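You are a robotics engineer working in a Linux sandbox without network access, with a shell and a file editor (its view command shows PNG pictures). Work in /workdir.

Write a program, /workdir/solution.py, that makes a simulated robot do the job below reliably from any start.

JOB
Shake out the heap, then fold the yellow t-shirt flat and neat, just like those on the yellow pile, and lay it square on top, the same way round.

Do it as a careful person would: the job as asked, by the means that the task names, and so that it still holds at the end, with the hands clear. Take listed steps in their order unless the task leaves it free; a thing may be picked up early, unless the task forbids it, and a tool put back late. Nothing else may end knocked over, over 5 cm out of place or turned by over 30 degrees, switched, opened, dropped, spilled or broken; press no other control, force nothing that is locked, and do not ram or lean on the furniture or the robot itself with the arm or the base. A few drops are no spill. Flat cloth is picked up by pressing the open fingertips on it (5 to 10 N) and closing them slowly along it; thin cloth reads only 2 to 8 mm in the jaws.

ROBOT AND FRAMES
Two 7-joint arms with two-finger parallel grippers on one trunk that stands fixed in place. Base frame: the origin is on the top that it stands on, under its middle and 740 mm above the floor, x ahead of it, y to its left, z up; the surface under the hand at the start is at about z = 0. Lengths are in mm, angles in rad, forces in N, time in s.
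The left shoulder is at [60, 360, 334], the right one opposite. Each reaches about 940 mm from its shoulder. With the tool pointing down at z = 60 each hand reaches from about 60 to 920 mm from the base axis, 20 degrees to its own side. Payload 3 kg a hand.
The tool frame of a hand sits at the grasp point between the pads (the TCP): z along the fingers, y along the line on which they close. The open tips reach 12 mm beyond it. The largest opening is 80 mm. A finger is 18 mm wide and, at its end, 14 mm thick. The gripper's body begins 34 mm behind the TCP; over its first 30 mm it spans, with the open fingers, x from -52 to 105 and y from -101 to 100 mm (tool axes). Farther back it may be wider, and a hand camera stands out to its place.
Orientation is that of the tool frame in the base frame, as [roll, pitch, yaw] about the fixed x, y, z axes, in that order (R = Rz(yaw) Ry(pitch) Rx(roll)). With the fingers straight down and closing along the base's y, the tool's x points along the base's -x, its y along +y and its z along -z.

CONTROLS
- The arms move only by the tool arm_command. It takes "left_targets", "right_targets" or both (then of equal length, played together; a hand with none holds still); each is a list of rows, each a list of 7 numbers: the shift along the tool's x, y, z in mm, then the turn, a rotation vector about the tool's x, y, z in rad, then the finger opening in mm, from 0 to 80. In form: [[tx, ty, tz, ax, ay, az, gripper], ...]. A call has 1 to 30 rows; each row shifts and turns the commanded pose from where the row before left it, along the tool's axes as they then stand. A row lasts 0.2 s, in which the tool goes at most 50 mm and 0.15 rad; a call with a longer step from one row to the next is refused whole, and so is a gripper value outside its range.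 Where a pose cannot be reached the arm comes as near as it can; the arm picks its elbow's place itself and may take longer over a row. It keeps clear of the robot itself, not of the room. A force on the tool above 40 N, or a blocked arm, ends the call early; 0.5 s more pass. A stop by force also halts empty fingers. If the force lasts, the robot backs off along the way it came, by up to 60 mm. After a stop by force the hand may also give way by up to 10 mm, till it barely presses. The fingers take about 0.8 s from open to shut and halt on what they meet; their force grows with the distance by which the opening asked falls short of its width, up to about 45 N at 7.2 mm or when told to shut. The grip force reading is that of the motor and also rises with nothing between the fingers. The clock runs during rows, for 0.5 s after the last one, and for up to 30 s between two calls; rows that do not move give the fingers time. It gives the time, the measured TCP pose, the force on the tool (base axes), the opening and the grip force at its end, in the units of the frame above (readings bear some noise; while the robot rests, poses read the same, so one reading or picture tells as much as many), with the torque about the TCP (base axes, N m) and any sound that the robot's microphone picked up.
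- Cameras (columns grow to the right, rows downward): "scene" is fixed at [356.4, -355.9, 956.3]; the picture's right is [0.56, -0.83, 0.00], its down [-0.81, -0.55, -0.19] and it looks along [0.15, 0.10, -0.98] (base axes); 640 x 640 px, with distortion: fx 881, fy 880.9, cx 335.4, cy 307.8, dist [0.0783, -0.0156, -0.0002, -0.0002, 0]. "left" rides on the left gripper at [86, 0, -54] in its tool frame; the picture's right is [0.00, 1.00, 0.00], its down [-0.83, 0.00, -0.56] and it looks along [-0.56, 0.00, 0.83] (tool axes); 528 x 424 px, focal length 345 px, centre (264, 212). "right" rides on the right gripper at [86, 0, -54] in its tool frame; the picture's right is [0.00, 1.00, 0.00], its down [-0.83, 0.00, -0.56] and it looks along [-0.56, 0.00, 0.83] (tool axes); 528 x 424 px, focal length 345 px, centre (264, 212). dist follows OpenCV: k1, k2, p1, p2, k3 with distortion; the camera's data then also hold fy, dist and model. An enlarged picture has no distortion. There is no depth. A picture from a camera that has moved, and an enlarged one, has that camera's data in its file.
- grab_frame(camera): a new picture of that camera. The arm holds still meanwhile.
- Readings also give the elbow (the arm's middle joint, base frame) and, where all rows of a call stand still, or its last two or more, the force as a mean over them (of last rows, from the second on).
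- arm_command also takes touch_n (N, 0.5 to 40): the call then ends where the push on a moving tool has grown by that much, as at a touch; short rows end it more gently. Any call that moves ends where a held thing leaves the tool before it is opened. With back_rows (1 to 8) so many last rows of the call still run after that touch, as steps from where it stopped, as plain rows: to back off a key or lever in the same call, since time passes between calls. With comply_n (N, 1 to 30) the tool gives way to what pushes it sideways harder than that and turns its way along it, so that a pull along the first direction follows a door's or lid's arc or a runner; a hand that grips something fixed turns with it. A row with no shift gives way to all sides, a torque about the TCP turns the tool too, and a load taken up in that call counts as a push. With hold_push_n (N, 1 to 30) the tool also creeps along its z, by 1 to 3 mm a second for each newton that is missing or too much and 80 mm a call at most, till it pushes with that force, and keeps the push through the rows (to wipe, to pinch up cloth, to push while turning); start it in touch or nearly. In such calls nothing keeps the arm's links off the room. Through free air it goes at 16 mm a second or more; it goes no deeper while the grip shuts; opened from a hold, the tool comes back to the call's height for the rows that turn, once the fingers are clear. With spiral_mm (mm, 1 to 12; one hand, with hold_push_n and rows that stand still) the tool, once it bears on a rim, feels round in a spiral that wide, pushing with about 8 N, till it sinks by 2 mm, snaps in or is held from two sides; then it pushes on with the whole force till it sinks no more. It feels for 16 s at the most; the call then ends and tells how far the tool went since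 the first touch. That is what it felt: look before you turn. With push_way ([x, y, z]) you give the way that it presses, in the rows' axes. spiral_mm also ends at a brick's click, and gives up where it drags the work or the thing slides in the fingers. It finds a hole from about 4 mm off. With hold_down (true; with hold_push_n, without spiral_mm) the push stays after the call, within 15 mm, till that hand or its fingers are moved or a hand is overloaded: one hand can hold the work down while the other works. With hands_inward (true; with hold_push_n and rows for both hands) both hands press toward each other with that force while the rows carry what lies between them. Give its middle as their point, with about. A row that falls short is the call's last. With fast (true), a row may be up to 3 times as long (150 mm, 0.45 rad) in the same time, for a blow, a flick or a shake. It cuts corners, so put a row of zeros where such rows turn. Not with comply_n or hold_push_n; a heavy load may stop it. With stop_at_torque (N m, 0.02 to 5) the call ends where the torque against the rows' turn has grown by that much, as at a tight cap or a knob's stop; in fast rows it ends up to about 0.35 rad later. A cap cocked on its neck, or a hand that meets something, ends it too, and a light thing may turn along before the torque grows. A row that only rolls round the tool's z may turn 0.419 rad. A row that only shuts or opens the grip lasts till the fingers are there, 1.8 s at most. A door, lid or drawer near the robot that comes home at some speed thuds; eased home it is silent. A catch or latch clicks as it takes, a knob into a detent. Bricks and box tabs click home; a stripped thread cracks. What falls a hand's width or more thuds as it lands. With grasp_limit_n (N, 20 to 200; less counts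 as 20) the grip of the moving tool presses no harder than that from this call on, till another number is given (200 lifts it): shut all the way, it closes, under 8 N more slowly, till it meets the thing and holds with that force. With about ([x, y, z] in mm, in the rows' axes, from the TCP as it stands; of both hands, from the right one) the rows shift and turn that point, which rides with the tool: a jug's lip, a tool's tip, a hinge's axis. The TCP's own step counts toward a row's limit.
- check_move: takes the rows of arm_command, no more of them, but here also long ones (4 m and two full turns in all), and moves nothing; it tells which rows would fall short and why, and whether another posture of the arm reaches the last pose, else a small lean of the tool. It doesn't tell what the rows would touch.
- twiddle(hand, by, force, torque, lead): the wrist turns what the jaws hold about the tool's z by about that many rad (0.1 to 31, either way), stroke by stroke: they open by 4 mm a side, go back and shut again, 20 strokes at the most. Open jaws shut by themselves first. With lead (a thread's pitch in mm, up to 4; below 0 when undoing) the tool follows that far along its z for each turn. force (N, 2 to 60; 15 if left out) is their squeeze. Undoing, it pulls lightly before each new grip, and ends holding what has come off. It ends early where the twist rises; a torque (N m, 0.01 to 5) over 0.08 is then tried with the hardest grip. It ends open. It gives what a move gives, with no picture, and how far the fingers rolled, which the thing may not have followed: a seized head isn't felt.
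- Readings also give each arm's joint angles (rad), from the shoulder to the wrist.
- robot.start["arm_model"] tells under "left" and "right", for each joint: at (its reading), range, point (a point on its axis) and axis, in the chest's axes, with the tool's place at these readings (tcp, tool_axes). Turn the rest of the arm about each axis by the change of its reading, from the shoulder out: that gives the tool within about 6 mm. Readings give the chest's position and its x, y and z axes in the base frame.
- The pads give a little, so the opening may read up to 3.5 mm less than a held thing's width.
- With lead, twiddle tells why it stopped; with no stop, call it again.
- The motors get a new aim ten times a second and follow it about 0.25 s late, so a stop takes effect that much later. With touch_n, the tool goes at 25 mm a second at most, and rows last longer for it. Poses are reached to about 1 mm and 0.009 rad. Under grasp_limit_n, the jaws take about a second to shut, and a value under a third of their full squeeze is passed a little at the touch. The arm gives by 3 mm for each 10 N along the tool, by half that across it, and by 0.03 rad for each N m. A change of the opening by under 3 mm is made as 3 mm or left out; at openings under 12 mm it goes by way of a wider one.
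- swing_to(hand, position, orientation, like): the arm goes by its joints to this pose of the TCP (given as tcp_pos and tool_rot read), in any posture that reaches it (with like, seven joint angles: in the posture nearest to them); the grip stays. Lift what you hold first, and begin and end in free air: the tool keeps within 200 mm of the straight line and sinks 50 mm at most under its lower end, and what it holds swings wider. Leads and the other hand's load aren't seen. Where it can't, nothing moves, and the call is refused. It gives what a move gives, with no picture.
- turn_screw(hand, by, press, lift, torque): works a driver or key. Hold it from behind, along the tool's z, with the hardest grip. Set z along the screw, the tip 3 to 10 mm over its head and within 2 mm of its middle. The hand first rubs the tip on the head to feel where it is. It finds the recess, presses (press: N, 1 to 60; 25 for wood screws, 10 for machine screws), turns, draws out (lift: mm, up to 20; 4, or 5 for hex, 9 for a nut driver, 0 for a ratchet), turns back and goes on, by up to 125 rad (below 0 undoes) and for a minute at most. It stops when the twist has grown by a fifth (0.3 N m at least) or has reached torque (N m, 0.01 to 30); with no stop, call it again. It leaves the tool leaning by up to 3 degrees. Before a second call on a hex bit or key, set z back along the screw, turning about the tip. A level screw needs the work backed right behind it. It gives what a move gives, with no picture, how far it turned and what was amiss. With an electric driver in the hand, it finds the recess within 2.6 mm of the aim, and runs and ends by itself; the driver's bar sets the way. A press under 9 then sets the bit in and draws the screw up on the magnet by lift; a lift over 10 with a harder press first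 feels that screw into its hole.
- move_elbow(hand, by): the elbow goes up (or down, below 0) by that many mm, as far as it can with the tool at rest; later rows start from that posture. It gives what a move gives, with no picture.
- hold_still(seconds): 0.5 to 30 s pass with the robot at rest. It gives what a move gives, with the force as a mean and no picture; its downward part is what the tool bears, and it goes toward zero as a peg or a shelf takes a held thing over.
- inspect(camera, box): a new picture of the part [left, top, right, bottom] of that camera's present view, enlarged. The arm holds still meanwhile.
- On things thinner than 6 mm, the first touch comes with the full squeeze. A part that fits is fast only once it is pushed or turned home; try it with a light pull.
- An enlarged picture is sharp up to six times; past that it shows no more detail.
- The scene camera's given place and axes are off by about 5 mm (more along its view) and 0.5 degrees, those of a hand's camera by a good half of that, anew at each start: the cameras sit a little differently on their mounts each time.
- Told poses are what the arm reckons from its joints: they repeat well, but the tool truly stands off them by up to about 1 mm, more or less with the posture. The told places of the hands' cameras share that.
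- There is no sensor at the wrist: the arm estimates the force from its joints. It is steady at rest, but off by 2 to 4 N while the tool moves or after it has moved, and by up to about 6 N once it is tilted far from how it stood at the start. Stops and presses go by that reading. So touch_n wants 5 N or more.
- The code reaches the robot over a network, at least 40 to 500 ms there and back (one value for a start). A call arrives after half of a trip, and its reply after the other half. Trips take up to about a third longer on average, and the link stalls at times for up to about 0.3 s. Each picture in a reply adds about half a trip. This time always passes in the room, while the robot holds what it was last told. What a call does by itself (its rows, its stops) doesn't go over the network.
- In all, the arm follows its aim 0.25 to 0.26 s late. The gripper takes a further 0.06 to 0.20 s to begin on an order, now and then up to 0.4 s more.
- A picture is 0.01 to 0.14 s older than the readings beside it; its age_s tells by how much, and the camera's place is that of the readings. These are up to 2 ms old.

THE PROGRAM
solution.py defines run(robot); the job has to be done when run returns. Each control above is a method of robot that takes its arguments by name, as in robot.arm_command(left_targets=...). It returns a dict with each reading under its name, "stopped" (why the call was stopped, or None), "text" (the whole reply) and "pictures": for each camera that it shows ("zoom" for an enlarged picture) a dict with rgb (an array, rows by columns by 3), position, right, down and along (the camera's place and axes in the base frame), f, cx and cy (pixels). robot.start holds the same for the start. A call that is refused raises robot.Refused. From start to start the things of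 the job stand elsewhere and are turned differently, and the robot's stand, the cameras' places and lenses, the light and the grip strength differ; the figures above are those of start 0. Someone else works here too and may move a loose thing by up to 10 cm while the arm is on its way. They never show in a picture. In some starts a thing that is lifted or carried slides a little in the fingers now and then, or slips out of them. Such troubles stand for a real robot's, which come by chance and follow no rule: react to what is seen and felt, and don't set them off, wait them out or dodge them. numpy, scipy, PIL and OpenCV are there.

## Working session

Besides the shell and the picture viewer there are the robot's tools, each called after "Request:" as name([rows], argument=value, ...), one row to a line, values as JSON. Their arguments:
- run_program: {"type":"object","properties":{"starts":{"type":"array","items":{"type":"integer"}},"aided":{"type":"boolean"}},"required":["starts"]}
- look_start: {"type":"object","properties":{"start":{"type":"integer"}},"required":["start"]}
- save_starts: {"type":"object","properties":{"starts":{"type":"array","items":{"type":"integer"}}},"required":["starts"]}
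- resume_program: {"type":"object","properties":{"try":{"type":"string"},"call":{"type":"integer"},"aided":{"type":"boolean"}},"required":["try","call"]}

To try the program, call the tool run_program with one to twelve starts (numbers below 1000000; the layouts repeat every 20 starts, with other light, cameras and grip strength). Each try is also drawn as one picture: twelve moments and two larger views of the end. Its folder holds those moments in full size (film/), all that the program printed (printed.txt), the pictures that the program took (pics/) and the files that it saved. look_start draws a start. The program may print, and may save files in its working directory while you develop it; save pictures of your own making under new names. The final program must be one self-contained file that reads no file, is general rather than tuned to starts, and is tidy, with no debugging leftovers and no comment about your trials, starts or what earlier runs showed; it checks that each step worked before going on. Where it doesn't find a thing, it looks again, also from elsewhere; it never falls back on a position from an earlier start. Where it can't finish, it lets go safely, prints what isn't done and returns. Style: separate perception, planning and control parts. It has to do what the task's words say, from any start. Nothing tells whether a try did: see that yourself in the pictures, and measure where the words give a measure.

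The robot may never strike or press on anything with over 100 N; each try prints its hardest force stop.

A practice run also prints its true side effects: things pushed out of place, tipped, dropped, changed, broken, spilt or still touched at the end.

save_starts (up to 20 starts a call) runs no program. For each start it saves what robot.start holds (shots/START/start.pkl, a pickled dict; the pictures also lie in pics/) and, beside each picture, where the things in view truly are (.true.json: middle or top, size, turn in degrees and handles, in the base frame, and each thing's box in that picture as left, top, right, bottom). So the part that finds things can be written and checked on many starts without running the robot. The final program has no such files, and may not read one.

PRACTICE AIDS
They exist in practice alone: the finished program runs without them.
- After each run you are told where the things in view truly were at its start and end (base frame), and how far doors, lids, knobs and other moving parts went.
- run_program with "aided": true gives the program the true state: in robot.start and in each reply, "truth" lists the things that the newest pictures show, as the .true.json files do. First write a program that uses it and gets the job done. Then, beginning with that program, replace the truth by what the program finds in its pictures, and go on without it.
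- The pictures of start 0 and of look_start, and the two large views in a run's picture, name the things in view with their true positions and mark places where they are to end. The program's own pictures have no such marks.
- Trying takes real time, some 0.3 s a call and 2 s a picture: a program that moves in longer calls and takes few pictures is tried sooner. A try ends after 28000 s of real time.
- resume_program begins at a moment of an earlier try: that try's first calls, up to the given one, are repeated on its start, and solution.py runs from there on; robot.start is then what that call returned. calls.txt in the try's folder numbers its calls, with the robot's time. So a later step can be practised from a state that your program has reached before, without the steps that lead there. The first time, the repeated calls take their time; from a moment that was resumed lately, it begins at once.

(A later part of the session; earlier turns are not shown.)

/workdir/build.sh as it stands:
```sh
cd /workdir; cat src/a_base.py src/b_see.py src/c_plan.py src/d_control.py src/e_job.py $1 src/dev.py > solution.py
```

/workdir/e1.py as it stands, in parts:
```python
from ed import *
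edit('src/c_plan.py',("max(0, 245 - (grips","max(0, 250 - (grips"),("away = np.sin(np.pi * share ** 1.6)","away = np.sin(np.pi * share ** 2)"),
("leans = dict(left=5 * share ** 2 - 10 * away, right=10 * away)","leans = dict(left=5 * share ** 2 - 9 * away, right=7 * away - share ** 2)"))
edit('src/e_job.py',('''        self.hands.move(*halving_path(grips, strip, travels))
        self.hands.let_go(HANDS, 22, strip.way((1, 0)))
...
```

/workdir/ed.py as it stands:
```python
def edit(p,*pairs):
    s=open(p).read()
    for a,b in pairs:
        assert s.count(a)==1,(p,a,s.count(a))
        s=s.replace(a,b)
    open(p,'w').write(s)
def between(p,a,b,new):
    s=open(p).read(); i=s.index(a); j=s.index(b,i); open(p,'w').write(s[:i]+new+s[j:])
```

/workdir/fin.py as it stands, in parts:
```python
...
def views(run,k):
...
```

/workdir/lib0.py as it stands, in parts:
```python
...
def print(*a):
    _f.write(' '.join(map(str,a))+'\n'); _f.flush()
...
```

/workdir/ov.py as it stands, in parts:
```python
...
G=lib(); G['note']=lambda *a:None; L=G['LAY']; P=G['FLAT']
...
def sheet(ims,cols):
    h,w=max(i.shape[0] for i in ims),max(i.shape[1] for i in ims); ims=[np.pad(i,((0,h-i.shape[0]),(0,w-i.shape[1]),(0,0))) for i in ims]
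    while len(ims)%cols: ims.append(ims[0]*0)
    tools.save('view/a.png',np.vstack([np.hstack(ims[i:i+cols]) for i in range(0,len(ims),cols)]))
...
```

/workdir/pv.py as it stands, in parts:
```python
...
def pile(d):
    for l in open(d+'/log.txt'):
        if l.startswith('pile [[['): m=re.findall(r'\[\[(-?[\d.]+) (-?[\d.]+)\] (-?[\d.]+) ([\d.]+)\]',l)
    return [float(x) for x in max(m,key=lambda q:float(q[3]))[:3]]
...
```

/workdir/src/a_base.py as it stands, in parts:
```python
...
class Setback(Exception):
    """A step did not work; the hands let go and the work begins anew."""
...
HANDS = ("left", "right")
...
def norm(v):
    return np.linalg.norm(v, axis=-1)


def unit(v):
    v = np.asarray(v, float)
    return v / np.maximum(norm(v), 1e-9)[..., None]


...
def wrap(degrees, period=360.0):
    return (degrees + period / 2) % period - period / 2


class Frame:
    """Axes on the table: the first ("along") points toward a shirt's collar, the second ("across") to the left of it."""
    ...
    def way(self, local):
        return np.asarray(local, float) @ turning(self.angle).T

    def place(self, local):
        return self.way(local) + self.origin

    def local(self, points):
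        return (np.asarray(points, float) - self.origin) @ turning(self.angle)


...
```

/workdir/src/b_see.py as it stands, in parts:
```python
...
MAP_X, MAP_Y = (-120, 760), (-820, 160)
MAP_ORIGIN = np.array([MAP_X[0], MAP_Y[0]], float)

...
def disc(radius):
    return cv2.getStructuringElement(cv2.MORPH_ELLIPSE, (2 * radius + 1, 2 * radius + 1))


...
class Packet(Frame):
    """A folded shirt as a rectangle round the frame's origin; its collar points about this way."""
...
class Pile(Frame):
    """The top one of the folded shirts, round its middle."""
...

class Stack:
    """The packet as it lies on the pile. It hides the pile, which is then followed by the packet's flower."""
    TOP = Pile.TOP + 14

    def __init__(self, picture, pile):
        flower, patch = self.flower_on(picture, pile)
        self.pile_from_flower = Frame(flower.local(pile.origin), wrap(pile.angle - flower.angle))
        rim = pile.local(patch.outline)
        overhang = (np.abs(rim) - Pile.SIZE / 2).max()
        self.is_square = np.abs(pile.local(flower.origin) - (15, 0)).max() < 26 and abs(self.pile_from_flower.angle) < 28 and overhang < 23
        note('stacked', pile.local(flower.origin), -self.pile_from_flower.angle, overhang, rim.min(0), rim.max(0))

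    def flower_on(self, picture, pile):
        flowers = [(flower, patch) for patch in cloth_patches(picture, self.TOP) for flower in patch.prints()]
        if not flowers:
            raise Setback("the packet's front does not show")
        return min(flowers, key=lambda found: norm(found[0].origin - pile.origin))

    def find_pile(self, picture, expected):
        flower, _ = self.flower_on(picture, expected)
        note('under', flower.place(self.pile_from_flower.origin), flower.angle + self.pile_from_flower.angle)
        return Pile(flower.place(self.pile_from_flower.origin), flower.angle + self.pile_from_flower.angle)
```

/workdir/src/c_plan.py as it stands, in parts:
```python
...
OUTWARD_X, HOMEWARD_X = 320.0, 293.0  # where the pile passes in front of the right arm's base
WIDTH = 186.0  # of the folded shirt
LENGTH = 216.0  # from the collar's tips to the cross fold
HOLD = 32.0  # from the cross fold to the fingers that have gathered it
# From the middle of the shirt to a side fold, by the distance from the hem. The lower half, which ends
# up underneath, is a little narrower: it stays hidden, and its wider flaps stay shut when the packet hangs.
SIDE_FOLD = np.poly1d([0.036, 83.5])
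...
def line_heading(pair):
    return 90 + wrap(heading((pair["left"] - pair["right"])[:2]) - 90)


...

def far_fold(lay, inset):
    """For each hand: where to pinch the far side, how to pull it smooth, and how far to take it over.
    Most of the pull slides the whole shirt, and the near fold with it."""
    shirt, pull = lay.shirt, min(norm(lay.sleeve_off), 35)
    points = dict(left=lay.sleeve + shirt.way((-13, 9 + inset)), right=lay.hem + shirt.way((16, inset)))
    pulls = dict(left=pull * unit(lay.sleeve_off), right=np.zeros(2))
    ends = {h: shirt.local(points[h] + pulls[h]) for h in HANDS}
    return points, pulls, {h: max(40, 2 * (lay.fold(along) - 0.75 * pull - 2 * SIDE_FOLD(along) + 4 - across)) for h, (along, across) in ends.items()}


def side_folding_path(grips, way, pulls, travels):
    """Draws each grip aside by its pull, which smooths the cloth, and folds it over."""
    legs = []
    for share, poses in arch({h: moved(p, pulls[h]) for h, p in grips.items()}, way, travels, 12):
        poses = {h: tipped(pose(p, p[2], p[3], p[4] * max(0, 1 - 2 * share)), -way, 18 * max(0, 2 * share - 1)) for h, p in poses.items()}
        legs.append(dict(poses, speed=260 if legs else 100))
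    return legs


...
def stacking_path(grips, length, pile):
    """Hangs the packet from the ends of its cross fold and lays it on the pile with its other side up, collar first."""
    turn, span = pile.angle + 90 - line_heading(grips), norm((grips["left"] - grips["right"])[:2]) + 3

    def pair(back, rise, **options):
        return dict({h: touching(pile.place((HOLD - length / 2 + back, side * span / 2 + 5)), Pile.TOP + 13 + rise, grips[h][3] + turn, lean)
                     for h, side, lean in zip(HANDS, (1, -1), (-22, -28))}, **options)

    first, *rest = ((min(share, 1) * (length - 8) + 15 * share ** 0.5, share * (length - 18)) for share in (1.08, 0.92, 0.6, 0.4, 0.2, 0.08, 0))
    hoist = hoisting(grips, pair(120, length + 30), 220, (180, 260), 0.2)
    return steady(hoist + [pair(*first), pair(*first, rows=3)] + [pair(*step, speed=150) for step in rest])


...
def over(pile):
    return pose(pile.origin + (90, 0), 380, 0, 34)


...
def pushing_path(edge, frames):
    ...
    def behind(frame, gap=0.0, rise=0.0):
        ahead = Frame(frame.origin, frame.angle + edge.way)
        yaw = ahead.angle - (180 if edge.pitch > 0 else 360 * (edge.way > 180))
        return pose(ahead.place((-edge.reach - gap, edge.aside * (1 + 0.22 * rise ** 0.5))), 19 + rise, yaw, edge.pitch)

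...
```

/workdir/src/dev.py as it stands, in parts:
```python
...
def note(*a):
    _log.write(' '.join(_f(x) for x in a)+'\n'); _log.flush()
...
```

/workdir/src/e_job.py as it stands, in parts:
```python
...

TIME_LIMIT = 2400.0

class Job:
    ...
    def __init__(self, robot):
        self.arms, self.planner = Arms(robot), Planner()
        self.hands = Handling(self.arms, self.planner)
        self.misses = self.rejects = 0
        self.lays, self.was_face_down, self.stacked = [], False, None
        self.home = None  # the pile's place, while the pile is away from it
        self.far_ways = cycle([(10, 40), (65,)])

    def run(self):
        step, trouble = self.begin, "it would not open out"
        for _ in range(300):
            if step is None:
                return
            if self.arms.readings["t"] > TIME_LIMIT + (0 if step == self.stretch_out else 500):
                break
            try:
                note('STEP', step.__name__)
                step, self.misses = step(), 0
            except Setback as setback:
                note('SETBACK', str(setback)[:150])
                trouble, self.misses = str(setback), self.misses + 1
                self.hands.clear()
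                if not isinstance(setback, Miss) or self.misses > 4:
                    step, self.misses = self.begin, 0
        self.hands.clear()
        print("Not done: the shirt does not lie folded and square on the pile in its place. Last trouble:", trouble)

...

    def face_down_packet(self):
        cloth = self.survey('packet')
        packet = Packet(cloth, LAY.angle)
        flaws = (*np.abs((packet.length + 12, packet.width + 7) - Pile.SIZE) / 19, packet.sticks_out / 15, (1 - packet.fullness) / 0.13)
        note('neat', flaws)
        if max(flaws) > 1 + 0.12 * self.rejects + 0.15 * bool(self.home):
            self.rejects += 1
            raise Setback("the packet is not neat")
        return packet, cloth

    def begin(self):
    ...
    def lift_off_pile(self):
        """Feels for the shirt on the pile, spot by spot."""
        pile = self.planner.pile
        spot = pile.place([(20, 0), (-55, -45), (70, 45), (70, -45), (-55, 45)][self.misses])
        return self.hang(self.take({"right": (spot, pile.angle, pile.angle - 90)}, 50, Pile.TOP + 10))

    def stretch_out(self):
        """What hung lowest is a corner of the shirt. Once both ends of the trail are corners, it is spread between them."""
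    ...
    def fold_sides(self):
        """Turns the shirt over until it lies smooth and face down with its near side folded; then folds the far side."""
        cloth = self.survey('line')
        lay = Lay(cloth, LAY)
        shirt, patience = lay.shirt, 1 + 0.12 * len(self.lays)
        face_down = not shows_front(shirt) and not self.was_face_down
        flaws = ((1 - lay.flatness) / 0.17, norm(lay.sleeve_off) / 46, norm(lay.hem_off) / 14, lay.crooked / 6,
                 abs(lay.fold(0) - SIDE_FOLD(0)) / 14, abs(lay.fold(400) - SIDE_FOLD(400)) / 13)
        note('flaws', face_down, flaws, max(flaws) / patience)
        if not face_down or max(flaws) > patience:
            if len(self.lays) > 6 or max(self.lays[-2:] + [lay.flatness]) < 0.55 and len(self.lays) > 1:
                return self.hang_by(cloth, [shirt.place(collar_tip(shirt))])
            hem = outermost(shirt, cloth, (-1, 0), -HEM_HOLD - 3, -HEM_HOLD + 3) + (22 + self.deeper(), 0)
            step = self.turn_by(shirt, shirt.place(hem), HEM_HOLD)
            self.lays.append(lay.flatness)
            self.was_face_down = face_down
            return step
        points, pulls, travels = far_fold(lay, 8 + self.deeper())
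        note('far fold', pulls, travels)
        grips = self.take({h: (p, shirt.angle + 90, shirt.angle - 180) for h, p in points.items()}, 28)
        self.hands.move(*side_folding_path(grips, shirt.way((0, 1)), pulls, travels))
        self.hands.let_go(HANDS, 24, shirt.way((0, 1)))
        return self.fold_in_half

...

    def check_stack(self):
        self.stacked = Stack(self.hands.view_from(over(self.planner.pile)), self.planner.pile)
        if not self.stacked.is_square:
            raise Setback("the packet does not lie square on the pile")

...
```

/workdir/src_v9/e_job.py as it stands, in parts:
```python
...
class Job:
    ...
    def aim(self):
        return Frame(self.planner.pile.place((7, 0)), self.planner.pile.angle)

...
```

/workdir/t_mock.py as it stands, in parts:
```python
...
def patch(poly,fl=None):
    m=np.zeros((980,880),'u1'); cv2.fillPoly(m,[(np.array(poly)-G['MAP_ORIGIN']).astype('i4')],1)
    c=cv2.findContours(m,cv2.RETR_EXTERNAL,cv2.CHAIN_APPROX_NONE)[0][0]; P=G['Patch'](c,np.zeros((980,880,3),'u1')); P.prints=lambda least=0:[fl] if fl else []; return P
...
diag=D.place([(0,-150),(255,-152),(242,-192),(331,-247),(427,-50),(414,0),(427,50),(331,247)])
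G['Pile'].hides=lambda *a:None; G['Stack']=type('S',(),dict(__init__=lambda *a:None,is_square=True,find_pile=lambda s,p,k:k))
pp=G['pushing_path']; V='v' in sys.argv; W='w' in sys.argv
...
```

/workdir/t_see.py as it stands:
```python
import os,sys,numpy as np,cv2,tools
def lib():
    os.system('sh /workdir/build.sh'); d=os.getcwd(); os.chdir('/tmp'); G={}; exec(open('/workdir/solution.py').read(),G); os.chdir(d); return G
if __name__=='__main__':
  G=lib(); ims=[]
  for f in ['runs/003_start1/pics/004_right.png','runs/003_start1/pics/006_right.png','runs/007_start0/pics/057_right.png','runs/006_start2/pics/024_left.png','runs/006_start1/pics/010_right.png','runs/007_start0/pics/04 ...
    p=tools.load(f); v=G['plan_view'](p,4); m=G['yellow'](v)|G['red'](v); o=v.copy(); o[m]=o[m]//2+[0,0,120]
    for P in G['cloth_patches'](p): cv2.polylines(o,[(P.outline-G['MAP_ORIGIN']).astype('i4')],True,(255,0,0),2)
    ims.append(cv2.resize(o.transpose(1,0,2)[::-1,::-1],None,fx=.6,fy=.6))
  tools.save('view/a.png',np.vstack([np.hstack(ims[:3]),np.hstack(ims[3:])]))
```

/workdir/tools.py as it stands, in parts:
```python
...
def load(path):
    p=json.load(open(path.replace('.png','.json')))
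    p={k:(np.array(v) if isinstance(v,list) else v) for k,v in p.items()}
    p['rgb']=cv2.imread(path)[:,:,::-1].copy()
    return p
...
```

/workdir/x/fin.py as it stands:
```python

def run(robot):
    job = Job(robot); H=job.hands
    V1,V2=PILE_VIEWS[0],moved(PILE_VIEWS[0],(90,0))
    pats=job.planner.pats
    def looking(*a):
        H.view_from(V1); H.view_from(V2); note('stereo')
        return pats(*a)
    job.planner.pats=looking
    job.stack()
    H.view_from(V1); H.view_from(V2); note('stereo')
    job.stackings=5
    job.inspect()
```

View /workdir/view/a.png

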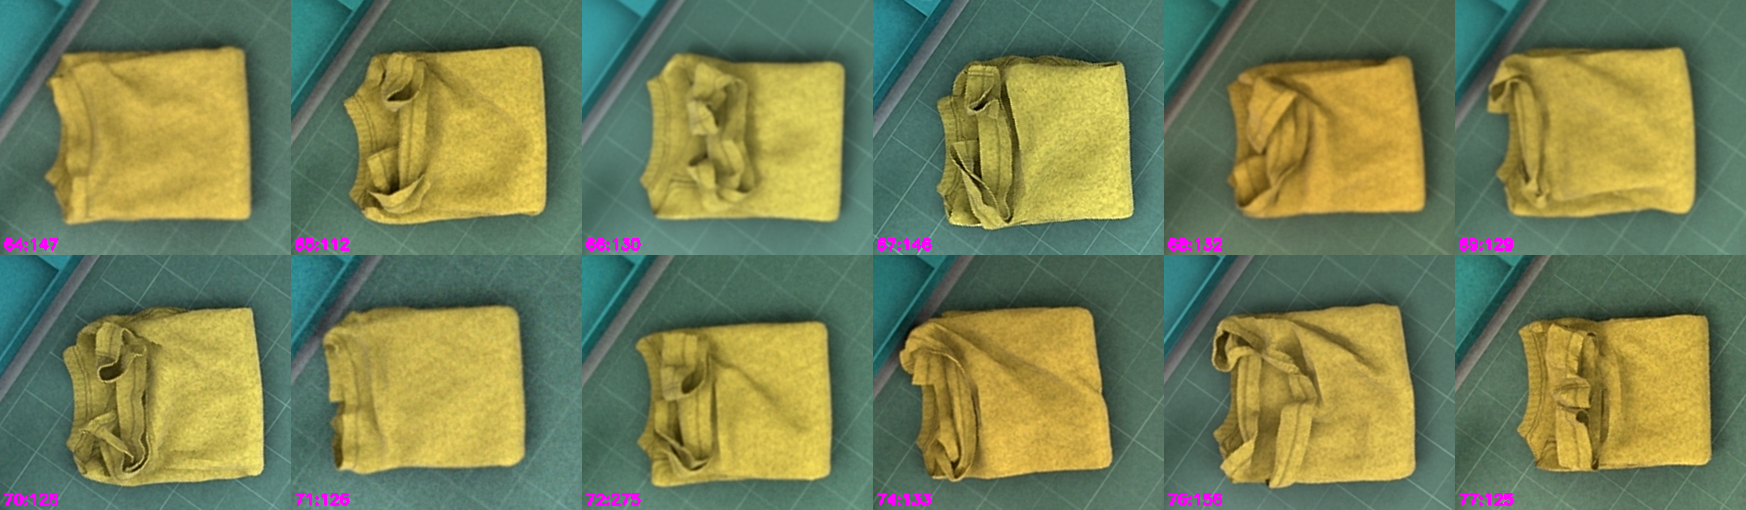

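```bash
cd /workdir && for k in 69 76; do echo == $k; grep -E "^(edge|flaws|fit|taut|neckline)" runs/036_start$k/log.txt | tail -40 | cut -c1-130; done; sed -n 252,275p runs/036_start74/log.txt | cut -c1-330; sed -n 120,126p runs/036_start74/calls.txt | cut -c1-600; grep -h "q3=" runs/036_start*/log.txt | grep -E "r\[3[0-9][0-9] -[45][0-9][0-9] (19|20)" | cut -c1-150
```

```text
== 69
taut 391
fit [26 19.14] 127 0.55
edge [135 133 130 127 118 110 100 96] body 0.72 sleeve 40 hem 14.20 crooked 4.58
neckline 7 red 867
flaws False [1.67 0.86 1.01 0.76 4.29 0.36] 4.29
taut 406
fit [3.69 13.35] 133 0.74
edge [76 73 71 68 64 61 54 51] body 0.84 sleeve 38 hem 4.51 crooked 1.91
neckline -12 red 0
flaws True [0.94 0.82 0.32 0.32 0.35 3.69] 3.29
taut 406
fit [-2.12 23] 128 0.62
edge [75 77 77 77 77 77 77 75] body 0.77 sleeve 48 hem 24 crooked 1.77
neckline 26 red 0
flaws False [1.37 1.04 1.72 0.29 0.50 1.63] 1.39
taut 405
fit [13.75 37] 126 0.64
edge [61 65 68 71 74 76 78 83] body 0.92 sleeve 75 hem 4.75 crooked 1.01
neckline -7 red 0
flaws True [0.47 1.63 0.34 0.17 1.72 1.11] 1.26
taut 404
fit [9.60 30] 128 0.66
edge [70 70 72 73 73 73 72 74] body 0.86 sleeve 53 hem 11.04 crooked 1.22
neckline 42 red 0
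flaws False [0.85 1.15 0.79 0.20 0.95 1.82] 1.23
taut 403
fit [16.22 32] 128 0.61
edge [67 71 72 72 73 73 73 78] body 0.92 sleeve 95 hem 8.02 crooked 1.97
neckline -10 red 0
flaws True [0.49 2.07 0.57 0.33 1.10 1.66] 1.30
taut 405
fit [-1.30 11.83] 131 0.62
edge [81 81 80 78 74 71 67 62] body 0.85 sleeve 80 hem 7.42 crooked 2.51
neckline -13 red 141
flaws False [0.86 1.74 0.53 0.42 0.18 2.71] 1.58
taut 403
fit [-3.14 12.14] 132 0.62
edge [82 81 80 79 78 73 69 62] body 0.89 sleeve 82 hem 7.82 crooked 4.42
neckline -12 red 0
flaws True [0.67 1.78 0.56 0.74 0.18 2.58] 1.40
== 76
taut 399
fit [14.13 11.06] 129 0.58
edge [148 136 114 109 107 103 100 92] body 0.54 sleeve 27 hem 29 crooked 10.88
neckline 72 red 1620
flaws False [2.68 0.58 2.08 1.81 4.16 1.06] 4.16
taut 404
fit [17.46 15.88] 125 0.61
edge [80 83 86 88 90 91 93 96] body 0.90 sleeve 67 hem 4.05 crooked 1.13
neckline -8 red 0
flaws True [0.60 1.45 0.29 0.19 0.31 0.12] 1.29
taut 402
fit [0.39 12.61] 126 0.74
edge [77 81 83 84 85 86 85 90] body 0.85 sleeve 39 hem 29 crooked 2.64
neckline 76 red 1
flaws False [0.87 0.85 2.07 0.44 0.44 0.66] 1.67
taut 403
fit [12.57 16.03] 126 0.62
edge [76 79 80 83 83 84 83 84] body 0.92 sleeve 76 hem 6.82 crooked 1.68
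neckline -4 red 0
flaws True [0.46 1.65 0.49 0.28 0.47 0.93] 1.21
taut 399
fit [17.46 15.37] 127 0.65
edge [78 80 83 83 84 81 81 82] body 0.88 sleeve 47 hem 9.98 crooked 2.39
neckline 13 red 162
flaws False [0.71 1.03 0.71 0.40 0.25 1.16] 0.78
taut 406
fit [3.13 5.18] 130 0.67
edge [83 84 83 84 82 81 77 69] body 0.93 sleeve 80 hem 8.43 crooked 5.39
neckline -7 red 0
flaws True [0.41 1.73 0.60 0.90 0.30 1.91] 1.20
taut 401
fit [15.64 13.26] 127 0.66
edge [80 83 85 87 88 88 87 86] body 0.92 sleeve 68 hem 7.07 crooked 2.46
neckline 74 red 1195
flaws False [0.46 1.47 0.51 0.41 0.14 0.67] 0.86
taut 401
fit [18.41 8.44] 128 0.57
edge [81 84 85 85 86 86 84 87] body 0.87 sleeve 91 hem 10.48 crooked 2.11
neckline -4 red 0
flaws True [0.75 1.97 0.75 0.35 0.06 0.85] 1.07
 #120 t=349.3/2860  r[424 -429 279] w49.9 F[-1, -2, -2] q3=-0.1 e[33 -366 659] 
  plan 5 strain [0.00 0.00 0.00 0.00] at 0 lean [0.00]
 #121 t=351.0/2862  r[384 -425 380] w80.0 F[0, -3, -2] q3=-0.1 e[41 -365 660] 
 #122 TRUE right [[369 -380 45] [327 -466 43] [327 -366 62] [291 -454 62]] [391 -406 43] 0.28 76 box [[183 -339 68] [179 -512 60] [378 -506 48] [367 -325 39]]
   TRUEPILE [[[293 -426 31] -3.00 0]]
under [293 -426] 0.20
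push 268 goal [293 -550] 0.10 plan [293 -550] 0.10
  plan 29 strain [0.30 0.00 0.27 0.00] at 12 lean [4.35]
 #123 t=357.3/2904  r[320 -370 19.40] w80.0 F[-1, 1, 1] q3=2.5 e[206 -255 607] stopped in row 21 (right hand): the force on the tool passed its limit at 40 N (the readings are from after th
SOFT stopped in row 21 (right hand): the force on the tool passed its limit at 40 N (the readings are fro
 #124 t=358.9/2924  l[479 231 418] w40.2 F[0, 0, 1] q3=-0.1 e[25 388 657] r[320 -370 19.30] w39.8 F[-1, 1, 1] q3=2.5 e[206 -255 607] 
  plan 1 strain [0.00 0.00 0.00 0.77 0.00 0.00 0.00] at 0 lean [0.00 13.08]
 #125 t=360.6/2943  l[479 231 418] w40.2 F[0, 0, 0] q3=-0.1 e[25 388 657] r[321 -369 79] w39.8 F[-1, -1, -1] q3=1.6 e[84 -187 610] 
  plan 4 strain [0.00 0.00 0.00 0.34 0.00 0.00 0.00] at 0 lean [0.00 6.15]
 #126 t=362.5/2960  l[479 231 418] w40.2 F[0, 1, 0] q3=-0.1 e[25 388 657] r[320 -370 370] w39.8 F[0, -1, -2] q3=0.8 e[-71 -146 543] 
  plan 8 strain [0.00 0.00 0.00 0.00] at 0 lean [0.00]
 #127 t=364.7/2963  r[383 -427 380] w80.0 F[0, -2, -1] q3=0.3 e[47 -329 659] 
 #128 TRUE right [[369 -434 45] [326 -519 43] [327 -420 62] [290 -507 61]] [391 -459 43] 0.28 76 box [[183 -391 68] [177 -563 60] [378 -559 48] [367 -376 45]]
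   TRUEPILE [[[293 -478 31] -3.00 0]]
under [293 -480] -1.45
push 268 goal [293 -550] 0.10 plan [293 -550] 0.10
  plan 29 strain [0.27 0.00 0.44 0.00] at 21 lean [4.36]
 #129 t=372.9/3021  r[424 -446 279] w80.0 F[-1, 0, -1] q3=1.1 e[48 -136 572] 
  plan 9 strain [0.00 0.00 0.00 0.00] at 0 lean [0.00]
120 349.3 s arm_command
121 351.0 s arm_command
122 351.1 s grab_frame
123 357.3 s arm_command
124 358.9 s arm_command
125 360.6 s arm_command
126 362.5 s arm_command
 #105 t=331.8/2712  r[326 -480 19.60] w79.8 F[-1, 2, 1] q3=2.6 e[247 -327 600] 
 #93 t=277.4/2154  r[344 -531 19.30] w79.9 F[0, -1, 0] q3=0.4 e[182 -480 612] 
 #118 t=350.3/2894  r[318 -465 19.50] w79.9 F[1, 2, -2] q3=2.8 e[245 -325 601] 
 #107 t=357.6/2762  r[342 -530 19.50] w79.4 F[1, 0, 1] q3=0.4 e[180 -481 613] 
 #95 t=295.3/2436  r[345 -532 19.30] w79.6 F[-1, -2, -1] q3=0.4 e[171 -495 610] 
 #120 t=369.5/3171  r[319 -458 19.10] w79.9 F[-1, 0, -1] q3=2.8 e[245 -318 600] 
 #35 t=100.7/901 PUSH l[469 -113 17.90] w40.1 F[-1, 0, 5] q3=-0.0 e[216 124 497] r[337 -449 20] w40.1 F[0, 2, 2] q3=-0.0 e[209 -413 620] 
 #93 t=301.9/2288  r[340 -531 19.10] w79.6 F[0, -1, 1] q3=0.4 e[177 -485 612] 
 #139 t=418.2/3330  r[323 -462 19.30] w79.9 F[-1, 4, 1] q3=2.8 e[244 -316 601] 
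 #90 t=276.4/1991  r[345 -533 19.70] w79.7 F[2, 0, -1] q3=0.4 e[181 -481 612] 
 #115 t=355.0/2706  r[321 -469 19.70] w80.0 F[1, 0, 0] q3=2.8 e[246 -326 601] 
 #114 t=349.9/2899  r[323 -479 19.60] w80.0 F[-2, 2, 0] q3=2.7 e[247 -328 600] 
 #90 t=268.4/1986  r[346 -532 19.40] w79.6 F[0, -1, 1] q3=0.3 e[181 -482 612] 
 #115 t=343.7/2725  r[319 -463 20] w80.0 F[1, 2, 0] q3=2.8 e[243 -321 602] 
```

```bash
cd /workdir && python3 ov.py 4 1.5 036:69:line:3: 036:76:line:3:
```

```text
(no output)
```

View /workdir/view/a.png

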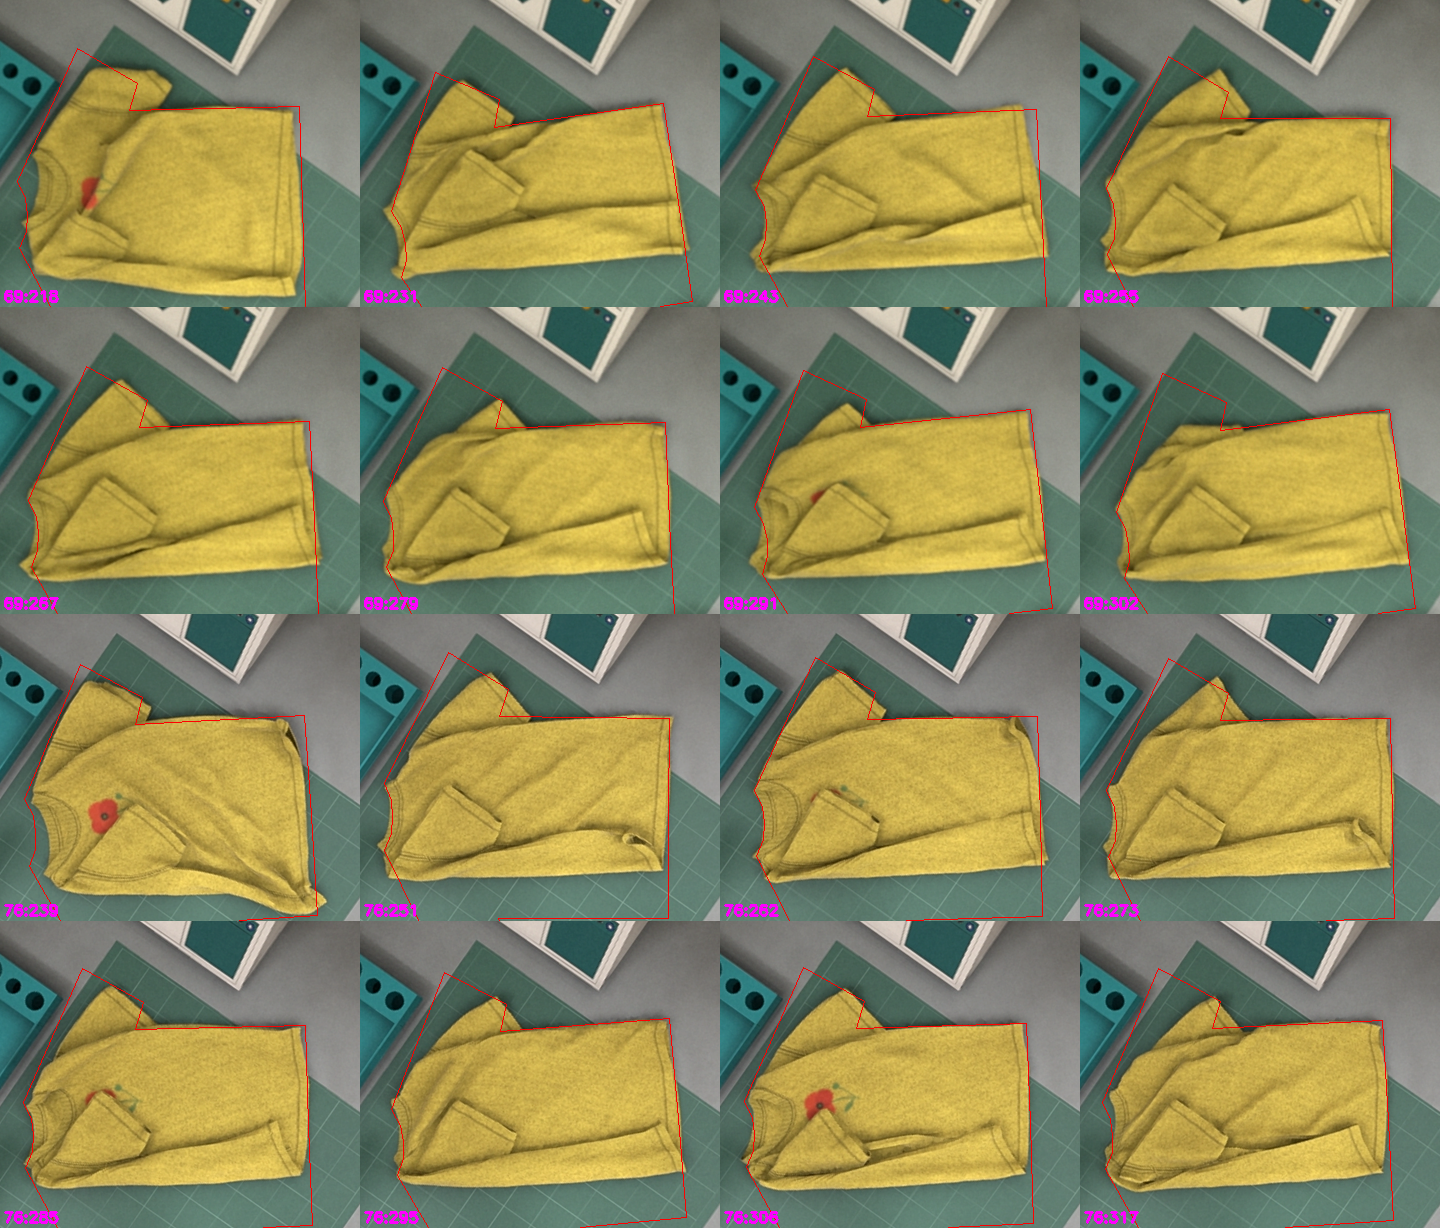

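```bash
cd /workdir && cat > t_crease.py <<'E'
import fin,glob,numpy as np,cv2,tools
from ov import G,sheet
ims=[]
for d in sorted(glob.glob('runs/036_start*'))+['runs/035_start55']:
    k=d[-2:]; V=fin.views(d[5:8],k) if '036' in d else [(d+'/pics/148_right.png',(356,-427,4))]*2
    for f,P in V[:2][-1:]:
        p=tools.load(f); pile=G['Pile'](P[:2],P[2]); S=G['Stack'](p,pile); flower,patch=S.flower_on(p,pile)
        r=cv2.GaussianBlur(patch.view[...,0].astype('f4'),(0,0),2.2)+1
        dark=cv2.morphologyEx(r,cv2.MORPH_CLOSE,G['disc'](8))/r-1
        q=pile.local(patch.inside)-pile.local(flower.origin); face=(abs(q[:,1])<62)&(q[:,0]>-95)&(q[:,0]<25)&(np.hypot(q[:,0]+12,q[:,1])>52)
        v=dark[patch.mask>0][face]
        print(k,np.round(100*np.percentile(v,[50,90,97,99]),1),(v>0.08).sum(),(v>0.12).sum())
        m=np.zeros(dark.shape,'u1'); m[patch.mask>0]=face
        o=np.dstack([np.clip(dark*1200,0,255)]*3).astype('u1'); o[...,2]=np.maximum(o[...,2],m*90); c=(np.array(P[:2])-G['MAP_ORIGIN']).astype(int)
        ims.append(np.ascontiguousarray(o[c[1]-125:c[1]+125,c[0]-140:c[0]+130].transpose(1,0,2)[::-1,::-1])); cv2.putText(ims[-1],k,(3,14),0,0.5,(255,0,0),2)
sheet(ims,5)
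E
python3 t_crease.py
```

```text
64 [0.7 2.7 3.6 4.3] 0 0
65 [0.8 3.7 5.3 6.6] 19 0
66 [0.7 2.8 4.1 5.1] 2 0
67 [0.9 3.3 5.5 7.3] 52 0
68 [0.6 2.4 3.3 3.8] 0 0
69 [ 0.5  3.2  6.6 11.7] 168 64
70 [1.1 4.  6.5 8.5] 94 0
71 [0.6 2.9 4.2 5.3] 16 0
72 [0.3 2.5 3.9 5. ] 2 0
74 [0.7 3.  4.2 5.3] 2 0
76 [ 1.   6.9 11.7 14. ] 586 178
77 [0.6 2.7 3.6 4.3] 0 0
55 [0.7 3.  4.7 6.1] 18 0
```

View /workdir/view/a.png

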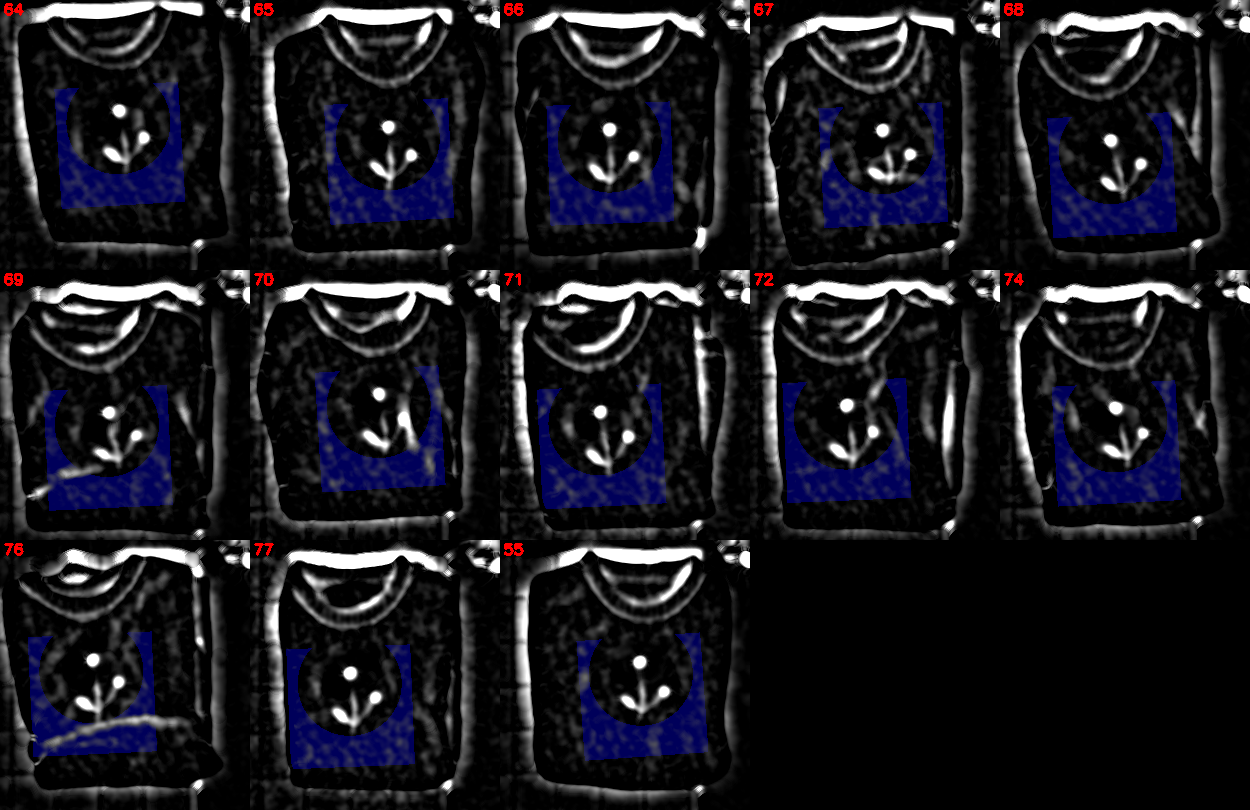

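```bash
cd /workdir && cp -r src src_v10 && python3 - <<'E'
from ed import *
between('src/c_plan.py','def far_fold(','def side_folding_path','''def far_fold(lay, inset):
    """For each hand: where to pinch the far side, how to pull it smooth, and how far to take it over.
    Most of the pull slides the whole shirt. Where the near fold is off, the far one follows it at the hem
    to keep the width, and hardly at the top, to keep the collar in the middle."""
    shirt, pull = lay.shirt, min(norm(lay.sleeve_off), 35)
    points = dict(left=lay.sleeve + shirt.way((-13, 9 + inset)), right=lay.hem + shirt.way((16, inset)))
    pulls, travels = dict(left=pull * unit(lay.sleeve_off), right=np.zeros(2)), {}
    for hand, following in zip(HANDS, (0.35, 0.8)):
        along, across = shirt.local(points[hand] + pulls[hand])
        crease = following * (lay.fold - SIDE_FOLD)(along) - SIDE_FOLD(along) - 0.75 * pull
        travels[hand] = max(40, 2 * (crease - across))
    return points, pulls, travels


''')
edit('src/c_plan.py',
 ("LENGTH = 216.0","LENGTH = 219.0"),("HOLD = 32.0","HOLD = 33.0"),("WIDTH = 186.0","WIDTH = 182.0"),
 ('''    turn, span = pile.angle + 90 - line_heading(grips), norm''','''    aim = Frame(pile.origin, pile.angle + STACKING_SKEW)
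    turn, span = aim.angle + 90 - line_heading(grips), norm'''),
 ("pile.place((HOLD - length / 2 + back, side * span / 2 + 5))","aim.place((HOLD - length / 2 + back, side * span / 2))"),
 ("# From the middle of the shirt to a side fold","STACKING_SKEW = -2.0  # the hanging packet's collar swings this much the other way\n# From the middle of the shirt to a side fold"),
 ("19 + rise, yaw","20 + rise, yaw"))
between('src/b_see.py','    def __init__(self, picture, pile):\n        flower, patch','    def flower_on','''    def __init__(self, picture, pile):
        flower, patch = self.flower_on(picture, pile)
        self.pile_from_flower = Frame(flower.local(pile.origin), wrap(pile.angle - flower.angle))
        overhang = (np.abs(pile.local(patch.outline)) - Pile.SIZE / 2).max()
        along, across = pile.local(flower.origin)
        flaws = (abs(along - 4) / 19, abs(across) / 20, abs(self.pile_from_flower.angle + 6) / 20, overhang / 21,
                 Packet(patch, pile.angle).sticks_out / 15, creasing(patch, Frame(flower.origin, pile.angle)) / 0.085)
        self.flaw = max(flaws)
        note('stacked', along, across, -self.pile_from_flower.angle, overhang, flaws)

''')
edit('src/b_see.py',
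 ('''class Stack:
    """The packet as it lies on the pile. It hides the pile, which is then followed by the packet's flower."""''',
 '''def creasing(patch, flower):
    """How much darker than the cloth beside them the darkest lines round and below a packet's flower are."""
    light = cv2.GaussianBlur(patch.view[..., 0].astype("f4"), (0, 0), 2.2) + 1
    darkness = (cv2.morphologyEx(light, cv2.MORPH_CLOSE, disc(8)) / light - 1)[patch.mask > 0]
    along, across = flower.local(patch.inside).T
    face = darkness[(abs(along + 35) < 60) & (abs(across) < 62) & (np.hypot(along + 12, across) > 52)]
    return np.percentile(face, 97) if len(face) else np.inf


class Stack:
    """The packet as it lies on the pile; it is neat while its flaw is under 1.
    It hides the pile, which is then followed by the packet's flower."""'''))
edit('src/e_job.py',
 ("TIME_LIMIT = 2400.0","TIME_LIMIT = 1700.0  # s; after this no new attempt is begun\nGRACE = 500.0  # s to end the one in hand"),
 ("else 500):","else GRACE):"),
 ("if len(self.lays) > 6 or max","if len(self.lays) > (3 if face_down else 6) or max"),
 ('''        flaws = (*np.abs((packet.length + 12, packet.width + 7) - Pile.SIZE) / 19, packet.sticks_out / 15, (1 - packet.fullness) / 0.13)
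        note('neat', flaws)
        if max(flaws) > 1 + 0.12 * self.rejects + 0.15 * bool(self.home):
            self.rejects += 1
            raise Setback("the packet is not neat")
        return packet, cloth
''','''        flaws = (*np.abs((packet.length + 6, packet.width + 3) - Pile.SIZE) / 18, packet.sticks_out / 15, (1 - packet.fullness) / 0.13)
        note('neat', flaws)
        self.accept(max(flaws) - 0.15 * bool(self.home), "the packet is not neat")
        return packet, cloth
'''),
 ('''    def face_down_packet(self):''','''    def accept(self, flaw, complaint):
        """Turns down work whose flaw is over 1, and grows a little less strict each time."""
        if flaw > 1 + 0.1 * min(self.rejects, 3):
            self.rejects += 1
            raise Setback(complaint)

    def face_down_packet(self):'''),
 ('''Pile.TOP + 10))
        self.check_stack()
''','''Pile.TOP + 10))
        self.check_stack(slack=0)
'''),
 ('''    def check_stack(self):''','''    def check_stack(self, slack=0.3):'''),
 ('''        if not self.stacked.is_square:
            raise Setback("the packet does not lie square on the pile")''','''        self.accept(self.stacked.flaw - slack, "the packet does not lie smooth and square on the pile")'''))
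E
sed -i 's/is_square=True/flaw=0/' t_mock.py
cat > t_stk.py <<'E'
import fin,glob,numpy as np,cv2,tools
from ov import G,sheet
G['note']=lambda *a:print(*[G['_f'](x) for x in a])
for d in sorted(glob.glob('runs/036_start*')):
    k=d[-2:]; print('==',k)
    for f,P in fin.views(d[5:8],k): G['Stack'](tools.load(f),G['Pile'](P[:2],P[2]))
E
python3 t_stk.py
```

```text
== 64
packet [362 -427] 0.00 size 228 186 out 9.00 full 0.95
stacked 19.94 5.48 6.92 4.34 [0.84 0.27 0.05 0.21 0.60 0.45]
packet [359 -427] 6.07 size 230 188 out 6.80 full 0.95
stacked 19.42 5.61 8.22 6.52 [0.81 0.28 0.11 0.31 0.45 0.43]
packet [119 -552] 13.57 size 231 190 out 5.90 full 0.94
stacked 18.63 5.57 8.94 7.73 [0.77 0.28 0.15 0.37 0.39 0.39]
== 65
packet [358 -428] 0.54 size 230 187 out 8.77 full 0.94
stacked 2.82 -9.82 4.19 12.11 [0.06 0.49 0.09 0.58 0.58 0.85]
packet [356 -430] 0.63 size 232 191 out 7.66 full 0.93
stacked 2.28 -12.82 7.94 15.33 [0.09 0.64 0.10 0.73 0.51 0.63]
packet [254 -605] -1.83 size 231 191 out 7.74 full 0.94
stacked 2.29 -12.79 7.72 15.26 [0.09 0.64 0.09 0.73 0.52 0.51]
== 66
packet [357 -420] -0.00 size 224 187 out 6.00 full 0.95
stacked 3.40 17.25 -3.94 10.95 [0.03 0.86 0.50 0.52 0.40 0.73]
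packet [356 -421] -1.23 size 228 187 out 5.64 full 0.95
stacked 1.47 15.25 1.60 10.06 [0.13 0.76 0.22 0.48 0.38 0.49]
packet [210 -578] 0.00 size 229 187 out 7.00 full 0.94
stacked 1.70 15.26 1.43 13.13 [0.12 0.76 0.23 0.63 0.47 0.47]
== 67
packet [355 -415] 4.24 size 222 183 out 3.55 full 0.95
stacked -2.66 -5.03 17.67 9.55 [0.35 0.25 0.58 0.45 0.24 0.87]
packet [352 -416] 5.86 size 230 183 out 7.19 full 0.95
stacked -1.12 -6.96 17.74 13.05 [0.27 0.35 0.59 0.62 0.48 0.65]
packet [176 -572] -6.58 size 231 182 out 6.50 full 0.94
stacked 0.38 -6.77 16.98 10.19 [0.19 0.34 0.55 0.49 0.43 0.56]
== 68
packet [356 -416] 2.15 size 223 175 out 7.78 full 0.95
stacked -8.15 12.15 9.02 5.06 [0.64 0.61 0.15 0.24 0.52 0.47]
packet [354 -413] 3.22 size 227 181 out 4.87 full 0.94
stacked -9.94 14.71 17.21 7.25 [0.73 0.74 0.56 0.35 0.32 0.39]
packet [101 -571] 3.41 size 224 181 out 4.45 full 0.94
stacked -9.86 15.09 16.86 7.55 [0.73 0.75 0.54 0.36 0.30 0.39]
== 69
packet [348 -410] 0.00 size 236 192 out 3.00 full 0.94
stacked -12.60 18.77 19.20 18.76 [0.87 0.94 0.66 0.89 0.20 0.78]
== 70
packet [359 -415] -0.00 size 222 190 out 8.00 full 0.94
stacked 7.30 -3.97 7.05 17.82 [0.17 0.20 0.05 0.85 0.53 1.21]
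packet [357 -415] -0.64 size 227 191 out 7.53 full 0.93
stacked 5.28 -3.86 5.85 17.88 [0.07 0.19 0.01 0.85 0.50 0.76]
packet [130 -578] -3.18 size 227 189 out 8.79 full 0.94
stacked 6.00 -4.38 6.85 17.10 [0.11 0.22 0.04 0.81 0.59 0.58]
== 71
packet [354 -420] 1.38 size 229 182 out 8.40 full 0.94
stacked -8.84 24 10.33 12.29 [0.68 1.19 0.22 0.59 0.56 0.50]
packet [353 -419] 1.49 size 231 184 out 7.58 full 0.94
stacked -10.74 25 12.36 10.89 [0.78 1.26 0.32 0.52 0.51 0.50]
packet [221 -594] -4.62 size 230 185 out 7.17 full 0.94
stacked -10.54 25 11.99 11.28 [0.77 1.27 0.30 0.54 0.48 0.45]
== 72
packet [352 -418] 1.71 size 235 180 out 6.95 full 0.96
stacked -4.83 29 5.63 14.69 [0.46 1.47 0.02 0.70 0.46 0.46]
== 74
packet [353 -419] 3.76 size 225 180 out 5.57 full 0.95
stacked -5.48 10.18 12.54 9.21 [0.50 0.51 0.33 0.44 0.37 0.42]
packet [352 -419] 4.76 size 230 183 out 1.99 full 0.94
stacked -8.44 10.23 15.83 9.22 [0.65 0.51 0.49 0.44 0.13 0.50]
packet [97 -551] 7.13 size 228 183 out 3.22 full 0.94
stacked -7.68 10.32 15.57 7.81 [0.61 0.52 0.48 0.37 0.21 0.44]
== 76
packet [359 -406] 0.95 size 227 192 out 9.81 full 0.93
stacked 11.79 33 10.68 21 [0.41 1.66 0.23 1.01 0.65 1.37]
== 77
packet [355 -423] 1.19 size 225 170 out 4.88 full 0.95
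stacked 1.01 23 5.27 2.39 [0.16 1.17 0.04 0.11 0.33 0.41]
packet [355 -422] 2.39 size 230 173 out 3.21 full 0.95
stacked -1.33 25 8.51 4.55 [0.28 1.27 0.13 0.22 0.21 0.42]
packet [95 -562] -3.73 size 229 172 out 2.43 full 0.94
stacked -0.97 25 7.71 3.76 [0.26 1.27 0.09 0.18 0.16 0.44]
```

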